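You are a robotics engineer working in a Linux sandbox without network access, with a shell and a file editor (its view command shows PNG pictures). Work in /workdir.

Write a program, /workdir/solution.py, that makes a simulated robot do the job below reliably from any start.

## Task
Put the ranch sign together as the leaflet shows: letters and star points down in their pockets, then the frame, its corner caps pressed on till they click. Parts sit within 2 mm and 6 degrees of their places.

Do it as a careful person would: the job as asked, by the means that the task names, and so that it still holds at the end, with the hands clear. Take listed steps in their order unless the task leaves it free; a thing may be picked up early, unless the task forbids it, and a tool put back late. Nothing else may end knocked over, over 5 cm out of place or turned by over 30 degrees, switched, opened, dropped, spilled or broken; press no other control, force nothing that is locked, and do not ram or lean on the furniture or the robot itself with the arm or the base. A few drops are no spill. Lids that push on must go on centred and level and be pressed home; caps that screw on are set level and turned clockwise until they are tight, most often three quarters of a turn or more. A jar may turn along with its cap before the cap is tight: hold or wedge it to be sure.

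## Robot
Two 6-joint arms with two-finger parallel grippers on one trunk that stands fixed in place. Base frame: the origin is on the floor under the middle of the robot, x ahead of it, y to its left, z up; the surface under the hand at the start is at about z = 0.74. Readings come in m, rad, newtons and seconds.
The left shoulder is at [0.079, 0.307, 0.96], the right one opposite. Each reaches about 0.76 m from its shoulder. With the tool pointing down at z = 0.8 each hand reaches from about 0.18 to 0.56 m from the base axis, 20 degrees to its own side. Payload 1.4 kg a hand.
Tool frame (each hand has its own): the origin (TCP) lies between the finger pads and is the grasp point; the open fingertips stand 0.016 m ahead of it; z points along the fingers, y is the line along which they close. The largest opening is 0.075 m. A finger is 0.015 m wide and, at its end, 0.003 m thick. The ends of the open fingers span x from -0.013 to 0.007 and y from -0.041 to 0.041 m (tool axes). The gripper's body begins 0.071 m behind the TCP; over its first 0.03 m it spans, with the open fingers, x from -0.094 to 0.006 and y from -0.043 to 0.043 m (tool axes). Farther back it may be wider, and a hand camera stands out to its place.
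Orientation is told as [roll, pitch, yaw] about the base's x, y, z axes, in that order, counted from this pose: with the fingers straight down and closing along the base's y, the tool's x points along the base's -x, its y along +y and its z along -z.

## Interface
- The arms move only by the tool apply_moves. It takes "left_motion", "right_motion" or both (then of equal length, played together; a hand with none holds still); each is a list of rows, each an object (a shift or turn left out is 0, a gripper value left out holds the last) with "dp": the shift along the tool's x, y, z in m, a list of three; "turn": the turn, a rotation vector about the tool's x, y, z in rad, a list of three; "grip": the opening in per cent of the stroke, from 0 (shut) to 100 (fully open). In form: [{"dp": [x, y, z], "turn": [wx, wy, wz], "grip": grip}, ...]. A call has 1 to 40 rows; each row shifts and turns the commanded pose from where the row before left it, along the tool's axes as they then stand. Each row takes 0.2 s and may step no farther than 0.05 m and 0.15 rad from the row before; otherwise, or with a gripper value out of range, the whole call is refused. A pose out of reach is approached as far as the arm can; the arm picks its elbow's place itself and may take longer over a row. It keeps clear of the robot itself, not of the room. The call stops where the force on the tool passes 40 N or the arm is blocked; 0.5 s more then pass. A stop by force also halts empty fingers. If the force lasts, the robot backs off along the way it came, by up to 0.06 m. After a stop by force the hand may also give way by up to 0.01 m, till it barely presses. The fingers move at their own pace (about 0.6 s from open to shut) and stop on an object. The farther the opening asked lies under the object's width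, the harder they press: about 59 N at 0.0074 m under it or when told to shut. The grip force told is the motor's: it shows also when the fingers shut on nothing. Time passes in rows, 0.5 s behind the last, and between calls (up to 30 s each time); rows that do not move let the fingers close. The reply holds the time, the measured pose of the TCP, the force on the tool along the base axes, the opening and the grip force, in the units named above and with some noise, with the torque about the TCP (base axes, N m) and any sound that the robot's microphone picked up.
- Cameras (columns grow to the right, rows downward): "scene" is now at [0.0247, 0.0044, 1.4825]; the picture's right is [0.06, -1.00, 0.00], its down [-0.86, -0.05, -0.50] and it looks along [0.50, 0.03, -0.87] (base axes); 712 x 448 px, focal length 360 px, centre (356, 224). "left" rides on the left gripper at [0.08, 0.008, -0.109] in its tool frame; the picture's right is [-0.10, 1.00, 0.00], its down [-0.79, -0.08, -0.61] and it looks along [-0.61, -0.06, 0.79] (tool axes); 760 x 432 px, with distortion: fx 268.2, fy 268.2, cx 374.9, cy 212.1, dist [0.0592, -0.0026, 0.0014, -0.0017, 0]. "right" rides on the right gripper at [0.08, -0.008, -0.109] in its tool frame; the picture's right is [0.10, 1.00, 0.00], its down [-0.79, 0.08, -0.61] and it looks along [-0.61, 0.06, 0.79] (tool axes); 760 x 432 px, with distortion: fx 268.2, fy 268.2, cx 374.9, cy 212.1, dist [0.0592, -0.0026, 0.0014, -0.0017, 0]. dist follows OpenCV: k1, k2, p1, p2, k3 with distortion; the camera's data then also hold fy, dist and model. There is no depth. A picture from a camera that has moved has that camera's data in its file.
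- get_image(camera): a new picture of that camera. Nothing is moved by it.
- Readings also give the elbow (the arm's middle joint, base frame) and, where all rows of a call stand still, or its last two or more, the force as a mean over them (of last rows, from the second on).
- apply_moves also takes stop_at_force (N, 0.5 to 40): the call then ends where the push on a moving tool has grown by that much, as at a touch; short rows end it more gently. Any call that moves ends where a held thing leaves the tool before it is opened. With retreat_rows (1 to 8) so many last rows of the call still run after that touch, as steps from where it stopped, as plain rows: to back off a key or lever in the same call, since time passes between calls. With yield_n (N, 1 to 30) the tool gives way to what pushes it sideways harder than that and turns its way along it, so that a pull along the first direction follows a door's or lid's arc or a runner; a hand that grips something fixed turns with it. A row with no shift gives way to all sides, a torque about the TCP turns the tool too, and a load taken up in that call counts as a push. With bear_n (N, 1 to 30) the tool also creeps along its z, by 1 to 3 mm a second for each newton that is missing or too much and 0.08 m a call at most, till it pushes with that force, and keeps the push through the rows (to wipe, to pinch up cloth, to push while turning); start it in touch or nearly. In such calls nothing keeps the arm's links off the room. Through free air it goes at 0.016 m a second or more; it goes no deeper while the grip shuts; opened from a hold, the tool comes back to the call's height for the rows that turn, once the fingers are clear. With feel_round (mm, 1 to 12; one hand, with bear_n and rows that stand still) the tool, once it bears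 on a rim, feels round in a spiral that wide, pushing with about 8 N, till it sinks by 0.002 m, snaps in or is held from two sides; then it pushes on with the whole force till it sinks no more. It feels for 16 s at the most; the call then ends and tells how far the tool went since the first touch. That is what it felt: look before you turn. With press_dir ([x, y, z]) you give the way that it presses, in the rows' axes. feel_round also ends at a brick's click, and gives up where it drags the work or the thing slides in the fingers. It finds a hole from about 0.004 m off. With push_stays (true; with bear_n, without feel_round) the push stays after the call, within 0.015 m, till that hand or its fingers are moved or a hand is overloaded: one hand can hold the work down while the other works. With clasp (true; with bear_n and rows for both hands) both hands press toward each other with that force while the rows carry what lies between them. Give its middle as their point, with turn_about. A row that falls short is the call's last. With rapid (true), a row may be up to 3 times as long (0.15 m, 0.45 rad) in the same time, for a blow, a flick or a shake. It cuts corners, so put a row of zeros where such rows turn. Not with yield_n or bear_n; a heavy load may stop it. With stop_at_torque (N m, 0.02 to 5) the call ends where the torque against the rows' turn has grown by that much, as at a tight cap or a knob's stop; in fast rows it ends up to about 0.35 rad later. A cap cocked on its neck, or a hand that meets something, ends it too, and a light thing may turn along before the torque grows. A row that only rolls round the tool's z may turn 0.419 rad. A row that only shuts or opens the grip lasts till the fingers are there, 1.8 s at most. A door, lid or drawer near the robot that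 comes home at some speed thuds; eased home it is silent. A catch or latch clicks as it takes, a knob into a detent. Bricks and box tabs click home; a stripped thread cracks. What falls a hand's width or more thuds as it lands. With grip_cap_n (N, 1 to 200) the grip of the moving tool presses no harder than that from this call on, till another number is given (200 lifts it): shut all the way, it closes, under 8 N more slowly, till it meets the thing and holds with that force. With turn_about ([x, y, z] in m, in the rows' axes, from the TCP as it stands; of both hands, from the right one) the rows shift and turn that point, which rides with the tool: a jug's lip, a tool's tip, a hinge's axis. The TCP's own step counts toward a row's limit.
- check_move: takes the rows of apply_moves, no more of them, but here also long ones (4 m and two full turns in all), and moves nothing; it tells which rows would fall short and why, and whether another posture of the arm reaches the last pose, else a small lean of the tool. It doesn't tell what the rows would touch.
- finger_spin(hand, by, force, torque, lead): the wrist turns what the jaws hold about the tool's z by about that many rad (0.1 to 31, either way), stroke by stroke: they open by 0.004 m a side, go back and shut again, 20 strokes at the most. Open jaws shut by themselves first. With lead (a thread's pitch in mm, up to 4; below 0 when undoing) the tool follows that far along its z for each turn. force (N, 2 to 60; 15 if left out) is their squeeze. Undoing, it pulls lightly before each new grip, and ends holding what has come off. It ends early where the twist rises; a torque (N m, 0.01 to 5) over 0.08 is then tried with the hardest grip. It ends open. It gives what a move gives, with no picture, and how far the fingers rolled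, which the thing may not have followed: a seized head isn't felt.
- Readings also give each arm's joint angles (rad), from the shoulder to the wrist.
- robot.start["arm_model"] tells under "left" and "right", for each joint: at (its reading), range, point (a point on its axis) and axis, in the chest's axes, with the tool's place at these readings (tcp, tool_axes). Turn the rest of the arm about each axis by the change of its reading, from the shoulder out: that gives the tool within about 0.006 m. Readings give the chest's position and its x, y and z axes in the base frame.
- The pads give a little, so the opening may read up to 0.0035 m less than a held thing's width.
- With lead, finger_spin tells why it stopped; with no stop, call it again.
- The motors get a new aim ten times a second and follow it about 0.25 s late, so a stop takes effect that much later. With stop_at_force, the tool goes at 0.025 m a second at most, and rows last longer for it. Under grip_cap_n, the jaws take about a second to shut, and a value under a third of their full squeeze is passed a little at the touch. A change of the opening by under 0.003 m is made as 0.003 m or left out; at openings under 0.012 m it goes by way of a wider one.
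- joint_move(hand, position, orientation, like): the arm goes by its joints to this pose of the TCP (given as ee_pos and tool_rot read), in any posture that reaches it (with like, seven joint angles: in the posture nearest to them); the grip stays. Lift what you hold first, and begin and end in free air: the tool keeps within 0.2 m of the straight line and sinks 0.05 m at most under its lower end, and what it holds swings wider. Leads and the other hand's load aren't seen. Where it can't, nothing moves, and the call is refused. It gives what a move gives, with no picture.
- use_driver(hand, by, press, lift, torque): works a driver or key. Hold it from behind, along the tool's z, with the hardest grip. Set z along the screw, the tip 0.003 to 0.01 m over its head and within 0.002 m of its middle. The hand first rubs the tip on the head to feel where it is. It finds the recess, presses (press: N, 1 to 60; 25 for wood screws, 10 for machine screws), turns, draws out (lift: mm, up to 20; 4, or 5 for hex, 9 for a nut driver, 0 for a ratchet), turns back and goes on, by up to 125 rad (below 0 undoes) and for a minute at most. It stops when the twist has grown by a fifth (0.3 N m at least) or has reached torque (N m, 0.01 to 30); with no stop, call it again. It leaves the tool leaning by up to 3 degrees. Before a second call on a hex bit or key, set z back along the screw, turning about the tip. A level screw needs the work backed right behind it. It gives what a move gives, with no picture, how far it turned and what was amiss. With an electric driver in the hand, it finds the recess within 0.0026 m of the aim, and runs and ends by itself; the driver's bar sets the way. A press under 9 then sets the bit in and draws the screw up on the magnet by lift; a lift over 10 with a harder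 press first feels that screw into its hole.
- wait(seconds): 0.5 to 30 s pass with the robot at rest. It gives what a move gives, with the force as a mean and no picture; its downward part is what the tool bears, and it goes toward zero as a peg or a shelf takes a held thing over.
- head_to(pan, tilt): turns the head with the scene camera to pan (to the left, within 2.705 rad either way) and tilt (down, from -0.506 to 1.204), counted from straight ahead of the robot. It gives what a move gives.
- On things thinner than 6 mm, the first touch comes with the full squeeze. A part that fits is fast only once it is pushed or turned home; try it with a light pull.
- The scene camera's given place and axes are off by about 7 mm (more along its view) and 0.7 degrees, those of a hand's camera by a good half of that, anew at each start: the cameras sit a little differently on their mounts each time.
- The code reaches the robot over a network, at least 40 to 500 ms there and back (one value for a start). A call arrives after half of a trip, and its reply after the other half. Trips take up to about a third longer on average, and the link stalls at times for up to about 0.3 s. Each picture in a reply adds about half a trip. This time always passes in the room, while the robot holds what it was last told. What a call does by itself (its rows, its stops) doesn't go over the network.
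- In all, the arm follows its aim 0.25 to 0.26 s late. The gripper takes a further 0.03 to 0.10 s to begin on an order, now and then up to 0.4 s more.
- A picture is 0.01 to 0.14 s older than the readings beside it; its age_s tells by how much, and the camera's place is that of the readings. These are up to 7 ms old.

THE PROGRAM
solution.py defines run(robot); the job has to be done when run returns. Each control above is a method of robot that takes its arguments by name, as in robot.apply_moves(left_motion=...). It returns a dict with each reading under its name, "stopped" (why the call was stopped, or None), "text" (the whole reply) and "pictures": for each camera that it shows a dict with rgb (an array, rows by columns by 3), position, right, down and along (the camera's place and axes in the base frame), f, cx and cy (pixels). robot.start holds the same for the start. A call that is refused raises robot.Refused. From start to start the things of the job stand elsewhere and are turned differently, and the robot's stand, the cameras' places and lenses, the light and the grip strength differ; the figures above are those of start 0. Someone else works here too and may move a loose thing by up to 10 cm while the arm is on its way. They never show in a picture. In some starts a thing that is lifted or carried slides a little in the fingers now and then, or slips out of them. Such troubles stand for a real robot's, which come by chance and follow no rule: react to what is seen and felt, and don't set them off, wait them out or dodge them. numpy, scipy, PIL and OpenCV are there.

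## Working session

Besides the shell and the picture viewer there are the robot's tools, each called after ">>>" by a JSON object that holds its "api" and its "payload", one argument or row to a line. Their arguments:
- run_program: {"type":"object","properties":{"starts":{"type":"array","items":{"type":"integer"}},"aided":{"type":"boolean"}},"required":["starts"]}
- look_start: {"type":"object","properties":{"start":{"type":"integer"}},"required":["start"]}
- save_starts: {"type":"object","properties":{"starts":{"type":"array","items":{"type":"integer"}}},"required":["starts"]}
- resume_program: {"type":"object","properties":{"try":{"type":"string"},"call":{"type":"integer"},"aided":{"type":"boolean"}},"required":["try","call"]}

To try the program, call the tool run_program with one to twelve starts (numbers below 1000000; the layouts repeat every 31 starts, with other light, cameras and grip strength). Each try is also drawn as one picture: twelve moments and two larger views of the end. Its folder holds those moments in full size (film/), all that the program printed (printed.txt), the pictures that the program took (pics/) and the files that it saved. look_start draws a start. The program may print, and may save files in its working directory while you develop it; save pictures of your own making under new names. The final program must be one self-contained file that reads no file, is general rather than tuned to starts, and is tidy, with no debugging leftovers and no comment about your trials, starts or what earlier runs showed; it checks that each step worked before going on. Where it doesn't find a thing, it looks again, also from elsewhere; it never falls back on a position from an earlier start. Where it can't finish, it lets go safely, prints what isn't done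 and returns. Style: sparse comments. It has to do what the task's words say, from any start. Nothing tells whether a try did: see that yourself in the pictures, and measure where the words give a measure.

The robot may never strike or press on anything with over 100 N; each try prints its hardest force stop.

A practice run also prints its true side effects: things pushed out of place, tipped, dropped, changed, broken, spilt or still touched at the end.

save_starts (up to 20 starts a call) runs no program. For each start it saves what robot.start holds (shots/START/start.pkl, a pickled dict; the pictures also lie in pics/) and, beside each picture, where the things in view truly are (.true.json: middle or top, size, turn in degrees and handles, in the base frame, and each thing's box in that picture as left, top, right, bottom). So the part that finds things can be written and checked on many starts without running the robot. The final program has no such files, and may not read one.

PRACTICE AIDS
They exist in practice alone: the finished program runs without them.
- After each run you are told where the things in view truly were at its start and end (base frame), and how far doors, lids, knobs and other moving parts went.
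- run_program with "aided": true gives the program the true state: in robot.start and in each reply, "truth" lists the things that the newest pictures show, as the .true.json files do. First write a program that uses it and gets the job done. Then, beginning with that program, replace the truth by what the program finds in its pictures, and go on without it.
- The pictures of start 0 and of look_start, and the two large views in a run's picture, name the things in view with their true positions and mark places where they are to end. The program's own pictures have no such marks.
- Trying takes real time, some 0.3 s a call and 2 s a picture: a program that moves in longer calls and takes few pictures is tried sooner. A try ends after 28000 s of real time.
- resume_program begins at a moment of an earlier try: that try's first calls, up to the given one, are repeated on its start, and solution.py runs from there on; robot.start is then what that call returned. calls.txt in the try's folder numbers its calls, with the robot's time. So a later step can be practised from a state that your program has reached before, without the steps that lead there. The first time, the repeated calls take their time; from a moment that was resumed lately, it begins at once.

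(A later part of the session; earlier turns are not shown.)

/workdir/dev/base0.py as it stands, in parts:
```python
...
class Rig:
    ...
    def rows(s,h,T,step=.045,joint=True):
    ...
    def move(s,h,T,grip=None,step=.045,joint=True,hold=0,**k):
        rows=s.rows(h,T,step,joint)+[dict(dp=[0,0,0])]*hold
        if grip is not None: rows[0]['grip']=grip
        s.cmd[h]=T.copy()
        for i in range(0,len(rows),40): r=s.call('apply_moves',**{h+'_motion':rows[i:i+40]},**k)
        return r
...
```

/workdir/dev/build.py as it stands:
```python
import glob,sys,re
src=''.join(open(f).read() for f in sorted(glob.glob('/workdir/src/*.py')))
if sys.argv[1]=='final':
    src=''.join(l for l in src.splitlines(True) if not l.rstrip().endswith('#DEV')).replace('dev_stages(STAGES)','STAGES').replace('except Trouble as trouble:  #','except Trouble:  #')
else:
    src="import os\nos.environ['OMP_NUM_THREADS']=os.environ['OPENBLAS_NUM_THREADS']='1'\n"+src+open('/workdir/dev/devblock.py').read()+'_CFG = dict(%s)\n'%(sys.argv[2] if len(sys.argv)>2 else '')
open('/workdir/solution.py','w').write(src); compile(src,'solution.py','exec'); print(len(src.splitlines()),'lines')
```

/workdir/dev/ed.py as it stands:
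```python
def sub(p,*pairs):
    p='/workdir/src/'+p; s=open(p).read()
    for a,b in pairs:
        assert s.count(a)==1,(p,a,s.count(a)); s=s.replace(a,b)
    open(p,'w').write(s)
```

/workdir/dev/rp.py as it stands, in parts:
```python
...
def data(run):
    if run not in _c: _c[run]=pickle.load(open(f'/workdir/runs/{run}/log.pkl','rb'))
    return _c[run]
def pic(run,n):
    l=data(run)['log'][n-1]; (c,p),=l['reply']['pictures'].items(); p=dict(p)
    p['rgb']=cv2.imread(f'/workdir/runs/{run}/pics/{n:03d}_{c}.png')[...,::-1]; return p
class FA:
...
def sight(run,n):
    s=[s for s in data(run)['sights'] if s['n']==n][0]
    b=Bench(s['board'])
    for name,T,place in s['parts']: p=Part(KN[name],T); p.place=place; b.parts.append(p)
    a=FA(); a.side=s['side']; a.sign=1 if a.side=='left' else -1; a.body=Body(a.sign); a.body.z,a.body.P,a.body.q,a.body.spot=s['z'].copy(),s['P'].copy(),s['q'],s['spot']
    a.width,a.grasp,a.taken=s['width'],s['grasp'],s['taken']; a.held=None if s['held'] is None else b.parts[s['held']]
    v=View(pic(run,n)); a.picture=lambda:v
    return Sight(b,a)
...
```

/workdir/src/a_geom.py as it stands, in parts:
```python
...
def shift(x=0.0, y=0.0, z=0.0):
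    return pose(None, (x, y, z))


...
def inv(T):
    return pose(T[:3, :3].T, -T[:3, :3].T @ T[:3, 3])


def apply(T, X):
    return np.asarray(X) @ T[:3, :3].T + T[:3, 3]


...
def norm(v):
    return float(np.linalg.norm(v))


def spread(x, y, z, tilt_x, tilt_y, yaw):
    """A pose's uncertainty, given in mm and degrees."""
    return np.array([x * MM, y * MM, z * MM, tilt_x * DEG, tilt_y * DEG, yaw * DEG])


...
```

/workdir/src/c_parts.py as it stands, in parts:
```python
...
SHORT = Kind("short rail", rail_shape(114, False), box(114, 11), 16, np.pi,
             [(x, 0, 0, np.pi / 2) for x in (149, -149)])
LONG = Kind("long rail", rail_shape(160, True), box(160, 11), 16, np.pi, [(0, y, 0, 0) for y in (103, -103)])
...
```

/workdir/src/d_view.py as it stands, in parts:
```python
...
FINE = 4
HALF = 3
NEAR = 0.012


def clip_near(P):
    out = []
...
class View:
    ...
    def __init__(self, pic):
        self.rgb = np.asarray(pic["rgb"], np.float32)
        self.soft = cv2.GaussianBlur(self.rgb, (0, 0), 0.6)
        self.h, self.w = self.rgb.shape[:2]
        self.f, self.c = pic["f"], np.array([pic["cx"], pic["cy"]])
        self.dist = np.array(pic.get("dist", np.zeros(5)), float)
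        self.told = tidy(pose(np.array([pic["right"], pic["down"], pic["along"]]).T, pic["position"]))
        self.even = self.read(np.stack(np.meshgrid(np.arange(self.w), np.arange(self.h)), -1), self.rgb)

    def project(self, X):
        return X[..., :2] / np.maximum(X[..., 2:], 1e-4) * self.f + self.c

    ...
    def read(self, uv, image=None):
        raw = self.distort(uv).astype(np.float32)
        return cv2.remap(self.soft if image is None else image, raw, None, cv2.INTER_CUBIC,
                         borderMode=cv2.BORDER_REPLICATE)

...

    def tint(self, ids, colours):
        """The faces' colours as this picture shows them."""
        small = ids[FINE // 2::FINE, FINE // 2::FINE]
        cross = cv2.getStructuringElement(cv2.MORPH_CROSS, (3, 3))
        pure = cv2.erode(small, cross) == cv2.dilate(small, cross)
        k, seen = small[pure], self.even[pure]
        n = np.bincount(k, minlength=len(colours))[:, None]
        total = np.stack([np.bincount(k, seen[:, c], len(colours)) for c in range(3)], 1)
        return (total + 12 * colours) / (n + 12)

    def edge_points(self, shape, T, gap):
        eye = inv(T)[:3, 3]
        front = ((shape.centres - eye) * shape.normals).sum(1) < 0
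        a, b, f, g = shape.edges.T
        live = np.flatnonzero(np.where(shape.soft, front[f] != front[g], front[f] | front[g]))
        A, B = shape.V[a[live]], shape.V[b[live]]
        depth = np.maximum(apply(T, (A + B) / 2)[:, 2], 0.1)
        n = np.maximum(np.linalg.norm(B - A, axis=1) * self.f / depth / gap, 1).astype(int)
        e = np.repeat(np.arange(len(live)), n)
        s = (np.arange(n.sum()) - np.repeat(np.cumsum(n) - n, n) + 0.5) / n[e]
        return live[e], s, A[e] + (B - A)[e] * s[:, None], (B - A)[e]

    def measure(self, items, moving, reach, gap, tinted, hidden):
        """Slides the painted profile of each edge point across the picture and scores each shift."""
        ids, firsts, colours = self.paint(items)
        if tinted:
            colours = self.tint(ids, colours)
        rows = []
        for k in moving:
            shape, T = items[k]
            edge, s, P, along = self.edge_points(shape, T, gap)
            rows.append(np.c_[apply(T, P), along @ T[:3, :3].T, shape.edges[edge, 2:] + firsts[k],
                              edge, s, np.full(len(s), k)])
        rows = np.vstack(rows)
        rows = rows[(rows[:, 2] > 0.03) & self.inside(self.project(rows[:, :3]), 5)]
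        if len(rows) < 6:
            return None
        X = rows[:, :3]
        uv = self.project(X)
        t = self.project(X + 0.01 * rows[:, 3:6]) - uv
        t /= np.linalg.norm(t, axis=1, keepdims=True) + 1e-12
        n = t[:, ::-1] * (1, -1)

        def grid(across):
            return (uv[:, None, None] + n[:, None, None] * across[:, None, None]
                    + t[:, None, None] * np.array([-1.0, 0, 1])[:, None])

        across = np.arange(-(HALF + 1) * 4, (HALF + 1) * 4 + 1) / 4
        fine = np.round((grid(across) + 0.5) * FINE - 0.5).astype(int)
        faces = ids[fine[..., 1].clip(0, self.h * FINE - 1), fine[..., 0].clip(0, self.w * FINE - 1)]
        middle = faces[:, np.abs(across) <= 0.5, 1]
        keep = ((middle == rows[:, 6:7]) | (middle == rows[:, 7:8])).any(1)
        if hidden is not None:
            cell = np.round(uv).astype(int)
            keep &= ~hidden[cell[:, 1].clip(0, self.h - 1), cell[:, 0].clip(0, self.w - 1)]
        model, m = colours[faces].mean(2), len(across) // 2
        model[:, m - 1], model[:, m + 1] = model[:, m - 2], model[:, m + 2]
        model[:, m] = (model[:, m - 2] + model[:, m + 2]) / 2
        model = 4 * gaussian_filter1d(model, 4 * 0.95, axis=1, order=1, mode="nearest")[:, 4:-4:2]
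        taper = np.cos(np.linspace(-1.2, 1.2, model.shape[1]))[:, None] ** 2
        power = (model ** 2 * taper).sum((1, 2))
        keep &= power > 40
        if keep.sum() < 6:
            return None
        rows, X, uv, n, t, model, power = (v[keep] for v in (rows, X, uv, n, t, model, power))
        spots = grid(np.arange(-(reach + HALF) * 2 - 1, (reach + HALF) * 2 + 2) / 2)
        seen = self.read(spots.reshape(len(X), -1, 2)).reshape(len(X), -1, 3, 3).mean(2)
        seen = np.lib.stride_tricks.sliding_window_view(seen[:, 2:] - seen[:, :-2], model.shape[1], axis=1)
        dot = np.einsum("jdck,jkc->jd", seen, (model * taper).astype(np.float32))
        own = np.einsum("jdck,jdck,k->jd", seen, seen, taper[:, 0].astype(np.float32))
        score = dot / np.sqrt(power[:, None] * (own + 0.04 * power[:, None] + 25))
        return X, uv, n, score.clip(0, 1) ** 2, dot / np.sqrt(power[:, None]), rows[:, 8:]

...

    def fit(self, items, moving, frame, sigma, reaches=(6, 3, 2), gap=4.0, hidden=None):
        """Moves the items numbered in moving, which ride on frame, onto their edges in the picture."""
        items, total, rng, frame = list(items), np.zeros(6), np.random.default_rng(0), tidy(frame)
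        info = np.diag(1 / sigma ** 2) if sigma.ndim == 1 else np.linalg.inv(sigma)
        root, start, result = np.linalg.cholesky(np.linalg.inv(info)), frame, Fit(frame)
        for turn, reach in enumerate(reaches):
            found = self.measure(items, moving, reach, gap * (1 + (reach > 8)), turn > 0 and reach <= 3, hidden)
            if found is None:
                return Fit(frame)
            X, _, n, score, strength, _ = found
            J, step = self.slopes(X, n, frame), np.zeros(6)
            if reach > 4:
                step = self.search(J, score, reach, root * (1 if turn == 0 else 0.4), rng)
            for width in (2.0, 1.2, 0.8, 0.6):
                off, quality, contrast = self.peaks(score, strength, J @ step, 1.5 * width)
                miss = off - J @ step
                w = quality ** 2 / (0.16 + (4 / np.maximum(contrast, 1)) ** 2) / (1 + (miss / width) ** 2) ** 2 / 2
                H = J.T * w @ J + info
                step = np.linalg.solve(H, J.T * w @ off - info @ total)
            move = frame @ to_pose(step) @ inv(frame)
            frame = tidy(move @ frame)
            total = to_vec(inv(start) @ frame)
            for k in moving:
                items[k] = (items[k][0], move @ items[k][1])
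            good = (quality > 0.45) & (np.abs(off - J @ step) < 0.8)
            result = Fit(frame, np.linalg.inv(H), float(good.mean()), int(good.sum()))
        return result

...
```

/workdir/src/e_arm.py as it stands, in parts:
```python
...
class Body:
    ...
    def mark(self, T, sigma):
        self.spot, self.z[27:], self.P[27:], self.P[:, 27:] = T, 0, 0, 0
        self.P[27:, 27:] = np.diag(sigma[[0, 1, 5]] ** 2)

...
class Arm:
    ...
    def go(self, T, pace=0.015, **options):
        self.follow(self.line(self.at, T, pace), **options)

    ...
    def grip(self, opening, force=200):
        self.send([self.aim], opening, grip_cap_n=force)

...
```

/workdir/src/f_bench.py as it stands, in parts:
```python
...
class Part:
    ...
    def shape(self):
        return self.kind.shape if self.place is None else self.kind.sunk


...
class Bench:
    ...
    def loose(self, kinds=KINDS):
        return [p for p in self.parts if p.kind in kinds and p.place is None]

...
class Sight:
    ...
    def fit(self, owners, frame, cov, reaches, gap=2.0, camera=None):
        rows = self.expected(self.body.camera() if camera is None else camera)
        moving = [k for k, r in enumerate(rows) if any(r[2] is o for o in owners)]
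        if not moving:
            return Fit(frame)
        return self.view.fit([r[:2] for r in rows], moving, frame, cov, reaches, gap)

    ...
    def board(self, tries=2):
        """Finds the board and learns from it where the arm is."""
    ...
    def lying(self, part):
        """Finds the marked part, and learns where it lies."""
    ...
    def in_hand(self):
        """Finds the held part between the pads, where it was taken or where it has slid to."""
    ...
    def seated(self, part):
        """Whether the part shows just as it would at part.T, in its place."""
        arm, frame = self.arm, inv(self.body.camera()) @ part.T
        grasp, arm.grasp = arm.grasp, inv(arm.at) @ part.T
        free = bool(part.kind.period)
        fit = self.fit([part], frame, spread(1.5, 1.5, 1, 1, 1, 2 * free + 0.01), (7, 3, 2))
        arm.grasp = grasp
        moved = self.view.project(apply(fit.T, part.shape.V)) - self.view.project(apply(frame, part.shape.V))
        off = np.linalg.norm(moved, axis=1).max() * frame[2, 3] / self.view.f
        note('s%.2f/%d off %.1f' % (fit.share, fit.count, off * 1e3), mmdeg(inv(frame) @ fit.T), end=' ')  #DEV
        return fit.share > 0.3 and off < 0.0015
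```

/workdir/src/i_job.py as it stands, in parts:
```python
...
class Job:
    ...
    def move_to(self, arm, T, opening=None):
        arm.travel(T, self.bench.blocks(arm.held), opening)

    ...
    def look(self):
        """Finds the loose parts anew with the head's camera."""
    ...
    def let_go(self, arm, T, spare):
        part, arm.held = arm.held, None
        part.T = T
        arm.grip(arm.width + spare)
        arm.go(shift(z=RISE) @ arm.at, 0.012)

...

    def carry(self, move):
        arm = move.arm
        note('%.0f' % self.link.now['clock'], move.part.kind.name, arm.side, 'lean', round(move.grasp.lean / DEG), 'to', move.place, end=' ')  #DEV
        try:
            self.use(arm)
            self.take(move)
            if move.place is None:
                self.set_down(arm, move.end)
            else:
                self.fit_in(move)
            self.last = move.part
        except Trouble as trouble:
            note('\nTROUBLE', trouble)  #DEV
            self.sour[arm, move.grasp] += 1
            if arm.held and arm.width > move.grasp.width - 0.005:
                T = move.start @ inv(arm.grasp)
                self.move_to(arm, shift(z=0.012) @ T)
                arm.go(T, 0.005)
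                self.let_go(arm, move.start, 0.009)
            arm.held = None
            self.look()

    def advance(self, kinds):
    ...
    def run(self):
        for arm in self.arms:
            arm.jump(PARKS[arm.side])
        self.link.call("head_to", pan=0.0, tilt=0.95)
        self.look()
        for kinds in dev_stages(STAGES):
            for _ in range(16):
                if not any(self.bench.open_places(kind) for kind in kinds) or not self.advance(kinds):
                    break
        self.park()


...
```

```bash
cd /workdir/dev; head -14 ../runs/013_start4/calls.txt | cut -c1-200; python - <<'E'
s=open('rp.py').read()
s=s.replace("""    p['rgb']=cv2.imread(f'/workdir/runs/{run}/pics/{n:03d}_{c}.png')[...,::-1]; return p""","""    k=sum(l['name']=='get_image' for l in data(run)['log'][:n-1])
    f=sorted((f for f in glob.glob(f'/workdir/runs/{run}/pics/*.png') if '/000_' not in f),key=lambda f:int(f.split('/')[-1].split('_')[0]))[k]; assert f.endswith(c+'.png')
    p['rgb']=cv2.imread(f)[...,::-1]; return p""")
open('rp.py','w').write(s)
E
python rp.py "[('013_start4',[14,20,48,52,56,33])]"
```

```text
1 2.0 s joint_move
2 3.4 s joint_move
3 4.9 s head_to
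4 5.3 s get_image
5 10.5 s apply_moves
6 10.9 s get_image
7 13.8 s apply_moves
8 14.2 s get_image
9 18.3 s apply_moves
10 18.7 s get_image
11 21.9 s apply_moves
12 22.4 s get_image
13 26.5 s apply_moves
14 26.9 s get_image
```

View /workdir/view/a.png

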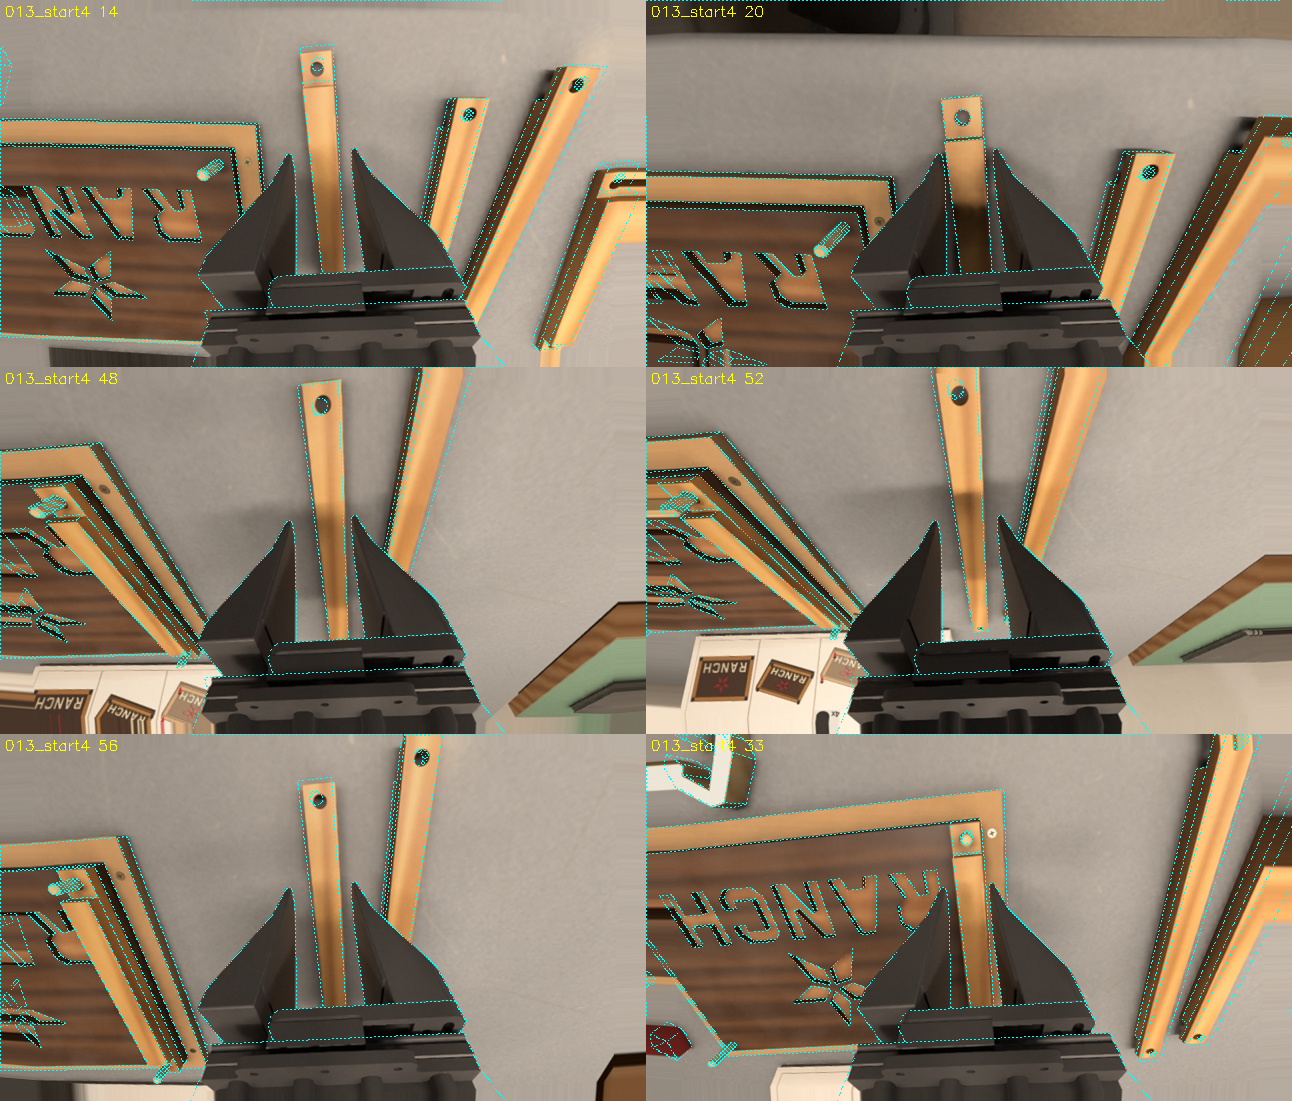

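```bash
cd /workdir/dev; python - <<'E'
from ed import sub
sub('d_view.py',('''    def tint(self, ids, colours):
        """The faces' colours as this picture shows them."""
        small = ids[FINE // 2::FINE, FINE // 2::FINE]
        cross = cv2.getStructuringElement(cv2.MORPH_CROSS, (3, 3))
        pure = cv2.erode(small, cross) == cv2.dilate(small, cross)
        k, seen = small[pure], self.even[pure]
        n = np.bincount(k, minlength=len(colours))[:, None]
        total = np.stack([np.bincount(k, seen[:, c], len(colours)) for c in range(3)], 1)
        return (total + 12 * colours) / (n + 12)
''','''    def tint(self, ids, colours, uv, trust):
        """The faces' colours as this picture shows them round the points uv."""
        small, near = ids[FINE // 2::FINE, FINE // 2::FINE], np.zeros((self.h, self.w), np.uint8)
        near[uv[:, 1].astype(int).clip(0, self.h - 1), uv[:, 0].astype(int).clip(0, self.w - 1)] = 1
        cross = cv2.getStructuringElement(cv2.MORPH_CROSS, (3, 3))
        pure = (cv2.erode(small, cross) == cv2.dilate(small, cross)) & (cv2.dilate(near, np.ones((15, 15))) > 0)
        k, seen = small[pure], self.even[pure]
        n = np.bincount(k, minlength=len(colours))[:, None]
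        total = np.stack([np.bincount(k, seen[:, c], len(colours)) for c in range(3)], 1)
        colours = colours + trust * (total - n * colours) / (n + 12)
        if n[0] > 50:
            colours[0] = np.median(seen[k == 0], 0)
        return colours
'''),
('''        if tinted:
            colours = self.tint(ids, colours)
''',''),
('''        t = self.project(X + 0.01''','''        colours = self.tint(ids, colours, uv, trust) @ VIVID
        t = self.project(X + 0.01'''),
("def measure(self, items, moving, reach, gap, tinted, hidden):","def measure(self, items, moving, reach, gap, trust):"),
('''        if hidden is not None:
            cell = np.round(uv).astype(int)
            keep &= ~hidden[cell[:, 1].clip(0, self.h - 1), cell[:, 0].clip(0, self.w - 1)]
''',''),
("gap=4.0, hidden=None):","gap=4.0):"),
("turn > 0 and reach <= 3, hidden)","1 if turn and reach <= 3 else TRUST)"),
("self.soft = cv2.GaussianBlur(self.rgb, (0, 0), 0.6)","self.soft = cv2.GaussianBlur(self.rgb, (0, 0), 0.6) @ VIVID"),
("NEAR = 0.012\n","NEAR = 0.012\nVIVID = np.float32(2 * np.eye(3) - 1 / 3)\nTRUST = 0.3\n"),
("dot / np.sqrt(power[:, None]), rows[:, 8:]","dot / np.sqrt(power[:, None])"),
("X, _, n, score, strength, _ = found","X, n, score, strength = found"),
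("return X, uv, n, score.clip","return X, n, score.clip"),
("""            edge, s, P, along = self.edge_points(shape, T, gap)
            rows.append(np.c_[apply(T, P), along @ T[:3, :3].T, shape.edges[edge, 2:] + firsts[k],
                              edge, s, np.full(len(s), k)])
""","""            edge, P, along = self.edge_points(shape, T, gap)
            rows.append(np.c_[apply(T, P), along @ T[:3, :3].T, shape.edges[edge, 2:] + firsts[k]])
"""),
("return live[e], s, A[e]","return live[e], A[e]"),
("rows, X, uv, n, t, model, power = (v[keep] for v in (rows, X, uv, n, t, model, power))","X, uv, n, t, model, power = (v[keep] for v in (X, uv, n, t, model, power))"))
E
cat > v3.py <<'E'
import rp, common
from rp import *
runs=sys.argv[1].split(',')
for gain,trust in eval(sys.argv[2]):
    common.VIVID=np.float32(gain*np.eye(3)-(gain-1)/3); common.TRUST=trust; R={}
    for run in runs:
        for s in data(run)['sights'][:int(sys.argv[3])]:
            S=sight(run,s['n']); o=[]; common.note=lambda *a,**k:o.append(a)
            if s['by'] in('find','hover','use'): S.board(2); R.setdefault('board',[]).append(float(o[-1][0][1:5]))
            if s['by']=='hover': S.in_hand(); R.setdefault('h'+S.arm.held.kind.name,[]).append(float(o[-1][0][1:5]))
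            if s['by']=='find':
                T=S.arm.at; p=min(S.bench.loose(),key=lambda p:min(norm(apply(p.T,(x,0,0))[:2]-T[:2,3]) for x in(0,-.04*(p.kind is SHORT),-.085*(p.kind is LONG))))
                S.body.mark(p.T,spread(5,5,0,0,0,bool(p.kind.period)*.125/max(p.kind.radius,.025)+.01)); S.lying(p); R.setdefault('p'+p.kind.name,[]).append(float(o[-1][0][1:5]))
    print(gain,trust,*['%s %d %.2f/%.2f'%(k,len(v),np.percentile(v,10),np.median(v)) for k,v in sorted(R.items())],sep=' | ')
E
python v3.py 013_start4,013_start0,013_start3 "[(1,0),(1,.3),(2,.3),(3,.3)]" 26
```

```text
1 | 0 | board 69 0.76/0.86 | hshort rail 6 0.60/0.67 | plong rail 22 0.91/0.98 | pshort rail 25 0.91/0.95
1 | 0.3 | board 69 0.75/0.86 | hshort rail 6 0.60/0.67 | plong rail 22 0.91/0.98 | pshort rail 25 0.91/0.95
2 | 0.3 | board 69 0.77/0.87 | hshort rail 6 0.60/0.70 | plong rail 22 0.96/0.99 | pshort rail 25 0.92/0.97
3 | 0.3 | board 69 0.77/0.87 | hshort rail 6 0.66/0.70 | plong rail 22 0.98/1.00 | pshort rail 25 0.92/0.97
```

```bash
cd /workdir/dev; grep -h -A1 "try" ../runs/013_start[03]/out.txt | cut -c1-330 | head -24; python - <<'E'
from ed import sub
sub('d_view.py',("TRUST = 0.3\n",""),("else TRUST)","else 0.3)"))
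sub('f_bench.py',("""        moved = self.view.project(apply(fit.T, part.shape.V)) - self.view.project(apply(frame, part.shape.V))
        off = np.linalg.norm(moved, axis=1).max() * frame[2, 3] / self.view.f
""","""        X = part.shape.V[np.argsort(apply(frame, part.shape.V)[:, 2])[:80]]
        moved = self.view.project(apply(fit.T, X)) - self.view.project(apply(frame, X))
        off = (np.linalg.norm(moved, axis=1) * apply(frame, X)[:, 2]).max() / self.view.f
"""))
sub('i_job.py',("""            if arm.held and arm.width > move.grasp.width - 0.005:
                T = move.start @ inv(arm.grasp)
                self.move_to(arm, shift(z=0.012) @ T)
                arm.go(T, 0.005)
                self.let_go(arm, move.start, 0.009)
            arm.held = None
            self.look()
""","""            self.put_back(move)
            self.look()
"""),
("""    def carry(self, move):
""","""    def put_back(self, move):
        arm = move.arm
        try:
            if arm.held and arm.width > move.grasp.width - 0.005:
                T = move.start @ inv(arm.grasp)
                self.move_to(arm, shift(z=0.012) @ T)
                arm.go(T, 0.005)
                self.let_go(arm, move.start, 0.009)
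        except Trouble:
            arm.grip(move.grasp.width + 0.01)
        arm.held = None

    def carry(self, move):
"""),("for _ in range(16):","for _ in range(3 * sum(len(kind.places) for kind in kinds) + 1):"))
E
python build.py dev "stages=[2,3,4]"
```

```text
  try 0 #149 b0.91/975 d2.4 h0.79 [ 0.2 0.1 0.7 0. -1. -0.2] (-2.0 -0.2 -3.2) (1.1 -0.7 -2.1) (-3.4 0.5 -5.6) (-3.5 0.9 -8.6) [1.7, 1.3, 9.4] None (-3.3 0.6 -10.0) [1.6, 0.3, 17.9] None (-4.5 -1.6 -11.9) [1.0, 0.4, 22.5] None (-1.1 0.8 -6.5) FAIL
  try 0 #159 b0.42/446 d1.8 h0.89 [ 0.2 -0.1 0.9 0.1 -0.8 -0.2] (-3.8 -0.3 -7.1) (-4.8 0.0 -9.5) [-1.3, 0.6, 13.7] None (-5.8 -0.3 -10.7) [-1.2, -0.3, 21.6] None (-5.4 -2.9 -14.1) [-1.6, 0.0, 27.6] None (-2.8 0.1 -7.6) FAIL
  try 0 #167 b0.45/470 d1.5 h0.84 [ 0.5 -0. 0.1 0. -1.4 -0.1] (-3.9 -0.2 -7.0) (-5.8 -0.2 -9.4) [-0.5, 1.6, 14.6] None (-6.4 -0.2 -10.6) [-0.1, 0.6, 21.3] None (-6.4 -3.2 -13.3) [-0.3, 1.2, 26.9] None (-3.5 0.4 -7.7) FAIL
  try 0 #175 b0.40/424 d0.0 h0.89 [ 0.2 0.1 0. 0. -1.2 -0.2] (-4.9 -0.6 -7.1) (-6.3 -0.1 -9.6) [-1.0, 0.5, 12.6] None (-6.9 -0.2 -11.1) [-0.3, 0.5, 20.8] None (-6.1 -3.1 -13.0) [-1.4, -0.2, 26.4] None (-3.2 0.1 -7.5) FAIL

--
    try: _run(Logged(robot))
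         ~~~~^^^^^^^^^^^^^^^
--
  try 0 #19 b0.91/1056 d1.6 h0.69 [ 0.2 0.1 0.2 -0.3 -0.9 0.1] (-2.8 0.3 -1.0) (-2.0 0.5 -0.9) (-0.9 1.3 -0.7) (-0.6 -0.4 -1.6) FAIL
  try 0 #26 b0.90/1087 d1.3 h0.66 [-0. -0. 1. -0.3 -0.2 0.2] (-1.2 0.6 -2.1) (1.6 0.3 -7.0) (-0.0 -0.5 -7.9) (0.3 -0.8 -26.3) end [ 0.3 -1.5 -1.3 0.2 -0.3 -0.4] HOME
#33 b0.87/1085 d1.5 s0.60/238 off 3.0 [ 1.7 0.5 1. 0.7 -0.9 -0.1]   LEFT False TRUTH z0.766 tilt 0
--
  try 0 #71 b0.90/1118 d2.4 h0.67 [-1. 0.1 -0.6 0.6 -0.5 0. ] (0.4 0.5 -6.1) (-0.2 0.8 -8.2) (-0.1 0.9 -25.1) end [-0.1 0.5 -0.3 -0. -0.2 -0.2] HOME
#77 b0.88/1148 d1.6 s0.51/239 off 2.3 [ 1.2 -0. -0.2 -0.7 0.2 -0. ]   LEFT False TRUTH z0.766 tilt 0
--
  try 0 #149 b0.61/655 d1.6 h0.69 [ 0.3 0.5 0.8 -0.2 0.4 -0. ] (0.3 -0.6 -5.1) (1.1 -0.4 -9.9) [-0.5, -2.2, 15.6] None (1.6 -1.4 -10.5) [1.4, -0.2, 20.5] None (2.5 -6.1 -14.9) [0.8, 0.4, 25.9] None (0.1 0.3 -9.1) FAIL
  try 0 #157 b0.47/485 d10.6 h0.67 [ 0.8 0.4 0.5 -0. 0.4 0. ] (0.9 1.2 -6.5) (2.0 0.3 -10.3) [-1.5, 0.1, 12.3] None (2.4 -0.9 -11.0) [0.0, 1.9, 20.0] None (3.3 -5.3 -15.1) [0.7, 0.9, 25.1] None (0.6 1.3 -9.2) FAIL
  try 0 #165 b0.35/355 d0.0 h0.68 [ 0.4 0.5 0.5 -0.2 0.1 0. ] (4.4 -1.5 -7.5) (4.5 -1.5 -8.5) [0.5, -1.7, 15.8] None (5.5 -2.0 -9.5) [0.0, -1.0, 23.1] None (5.6 -7.1 -13.3) [0.9, 0.3, 26.6] None (2.8 -1.1 -7.9) FAIL
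  try 0 #173 b0.47/486 d10.7 h0.74 [ 0.3 0.5 0.7 -0.2 0.3 0. ] (0.8 -0.0 -8.1) (4.0 -1.1 -16.6) [1.2, 0.7, 8.1] None (4.1 -2.0 -17.0) [0.8, -0.6, 16.9] None (4.7 -5.3 -19.0) [0.6, -0.7, 22.7] None (1.8 0.2 -15.1) FAIL

--
    try: _run(Logged(robot))
         ~~~~^^^^^^^^^^^^^^^
1768 lines
```

>>> {"api": "run_program", "payload": {
  "starts": [0,4,19],
  "aided": true
}}

```text
start 0: the program ran to its end; ended at 821 s after 376 calls; force stops 0; side effects: none; picture: runs/014_start0/film.png
truly, at the start (base frame, m): wooden r letter middle [0.388, -0.305, 0.749], turned -28.0 degrees; wooden a letter middle [0.414, -0.158, 0.749], turned 118.0 degrees; wooden n letter middle [0.496, -0.222, 0.749], turned 176.0 degrees; wooden c letter middle [0.298, 0.012, 0.749], turned -97.0 degrees; wooden h letter middle [0.301, -0.388, 0.749], turned 150.0 degrees; star point middle [0.457, -0.311, 0.751], turned -25.0 degrees; star point middle [0.548, -0.117, 0.751], turned -91.0 degrees; star point middle [0.667, -0.356, 0.751], turned 26.0 degrees; star point middle [0.335, -0.142, 0.751], turned -59.0 degrees; star point middle [0.688, -0.119, 0.751], turned 162.0 degrees; short frame rail middle [0.525, 0.33, 0.748], turned 180.0 degrees; long frame rail middle [0.531, 0.471, 0.748], turned 7.0 degrees; short frame rail middle [0.501, 0.373, 0.748], turned 1.0 degrees; long frame rail middle [0.551, 0.616, 0.748], turned -162.0 degrees; corner cap middle [0.672, 0.037, 0.748], turned 157.0 degrees; corner cap middle [0.493, -0.39, 0.748], turned 66.0 degrees
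truly, at the end (base frame, m): wooden r letter middle [0.388, -0.305, 0.749], turned -28.0 degrees; wooden a letter middle [0.414, -0.158, 0.749], turned 118.0 degrees; wooden n letter middle [0.496, -0.222, 0.749], turned 176.0 degrees; wooden c letter middle [0.298, 0.012, 0.749], turned -97.0 degrees; wooden h letter middle [0.301, -0.388, 0.749], turned 150.0 degrees; star point middle [0.457, -0.311, 0.751], turned -25.0 degrees; star point middle [0.548, -0.117, 0.751], turned -91.0 degrees; star point middle [0.667, -0.356, 0.751], turned 26.0 degrees; star point middle [0.335, -0.142, 0.751], turned -59.0 degrees; star point middle [0.688, -0.119, 0.751], turned 162.0 degrees; short frame rail middle [0.481, 0.249, 0.771], turned 179.0 degrees; long frame rail middle [0.377, 0.101, 0.776], turned -91.0 degrees; short frame rail middle [0.478, -0.049, 0.771], turned 0.0 degrees; long frame rail middle [0.583, 0.099, 0.766], turned 89.0 degrees; corner cap middle [0.379, 0.25, 0.792], turned 73.0 degrees; corner cap middle [0.493, -0.39, 0.748], turned 66.0 degrees

start 4: the program ran to its end; ended at 945 s after 401 calls; force stops 0; side effects: none; picture: runs/014_start4/film.png
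truly, at the start (base frame, m): wooden r letter middle [0.269, -0.348, 0.749], turned 151.0 degrees; wooden a letter middle [0.413, -0.239, 0.749], turned -121.0 degrees; wooden n letter middle [0.472, -0.329, 0.749], turned -98.0 degrees; wooden c letter middle [0.215, 0.017, 0.749], turned -126.0 degrees; wooden h letter middle [0.264, -0.436, 0.749], turned 36.0 degrees; star point middle [0.231, -0.191, 0.751], turned 19.0 degrees; star point middle [0.599, -0.331, 0.751], turned 28.0 degrees; star point middle [0.299, -0.186, 0.751], turned 167.0 degrees; star point middle [0.371, -0.371, 0.751], turned 23.0 degrees; star point middle [0.486, -0.189, 0.751], turned -79.0 degrees; short frame rail middle [0.315, 0.286, 0.748], turned 6.0 degrees; long frame rail middle [0.389, 0.387, 0.748], turned 1.0 degrees; short frame rail middle [0.396, 0.538, 0.748], turned -171.0 degrees; long frame rail middle [0.37, 0.443, 0.748], turned -3.0 degrees; corner cap middle [0.397, -0.174, 0.748], turned -173.0 degrees; corner cap middle [0.298, -0.269, 0.748], turned 117.0 degrees
truly, at the end (base frame, m): wooden r letter middle [0.269, -0.348, 0.749], turned 151.0 degrees; wooden a letter middle [0.413, -0.239, 0.749], turned -121.0 degrees; wooden n letter middle [0.472, -0.329, 0.749], turned -98.0 degrees; wooden c letter middle [0.215, 0.017, 0.749], turned -126.0 degrees; wooden h letter middle [0.264, -0.436, 0.749], turned 36.0 degrees; star point middle [0.231, -0.191, 0.751], turned 19.0 degrees; star point middle [0.599, -0.331, 0.751], turned 28.0 degrees; star point middle [0.294, -0.185, 0.751], turned 150.0 degrees; star point middle [0.371, -0.371, 0.751], turned 23.0 degrees; star point middle [0.486, -0.189, 0.751], turned -79.0 degrees; short frame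 rail middle [0.386, 0.198, 0.766], turned 0.0 degrees; long frame rail middle [0.489, 0.049, 0.771], turned -90.0 degrees; short frame rail middle [0.385, -0.1, 0.776], turned -180.0 degrees; long frame rail middle [0.242, 0.11, 0.759], turned -83.0 degrees; corner cap middle [0.282, -0.099, 0.792], turned -167.0 degrees; corner cap middle [0.293, -0.208, 0.75], turned -140.0 degrees

start 19: the program ran to its end; ended at 421 s after 225 calls; force stops 0; side effects: none; picture: runs/014_start19/film.png
truly, at the start (base frame, m): wooden r letter middle [0.59, -0.415, 0.749], turned 103.0 degrees; wooden a letter middle [0.32, 0.049, 0.749], turned -20.0 degrees; wooden n letter middle [0.702, -0.354, 0.749], turned -173.0 degrees; wooden c letter middle [0.36, -0.239, 0.749], turned 168.0 degrees; wooden h letter middle [0.363, -0.323, 0.749], turned 145.0 degrees; star point middle [0.367, -0.422, 0.751], turned 29.0 degrees; star point middle [0.468, -0.246, 0.751], turned 94.0 degrees; star point middle [0.487, -0.526, 0.751], turned -82.0 degrees; star point middle [0.784, -0.192, 0.751], turned 7.0 degrees; star point middle [0.664, -0.483, 0.751], turned -84.0 degrees; short frame rail middle [0.422, 0.257, 0.748], turned -12.0 degrees; long frame rail middle [0.527, 0.361, 0.748], turned 0.0 degrees; short frame rail middle [0.6, 0.48, 0.748], turned -175.0 degrees; long frame rail middle [0.451, 0.409, 0.748], turned -1.0 degrees; corner cap middle [0.551, -0.234, 0.748], turned -173.0 degrees; corner cap middle [0.744, -0.286, 0.748], turned 175.0 degrees
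truly, at the end (base frame, m): wooden r letter middle [0.59, -0.415, 0.749], turned 103.0 degrees; wooden a letter middle [0.32, 0.049, 0.749], turned -20.0 degrees; wooden n letter middle [0.702, -0.354, 0.749], turned -173.0 degrees; wooden c letter middle [0.36, -0.239, 0.749], turned 168.0 degrees; wooden h letter middle [0.363, -0.323, 0.749], turned 145.0 degrees; star point middle [0.367, -0.422, 0.751], turned 29.0 degrees; star point middle [0.468, -0.246, 0.751], turned 94.0 degrees; star point middle [0.487, -0.526, 0.751], turned -82.0 degrees; star point middle [0.784, -0.192, 0.751], turned 7.0 degrees; star point middle [0.664, -0.483, 0.751], turned -84.0 degrees; short frame rail middle [0.485, 0.145, 0.766], turned 0.0 degrees; long frame rail middle [0.382, -0.004, 0.771], turned -90.0 degrees; short frame rail middle [0.485, -0.153, 0.776], turned 0.0 degrees; long frame rail middle [0.588, -0.004, 0.771], turned -90.0 degrees; corner cap middle [0.382, -0.152, 0.792], turned -152.0 degrees; corner cap middle [0.744, -0.286, 0.748], turned 175.0 degrees
```

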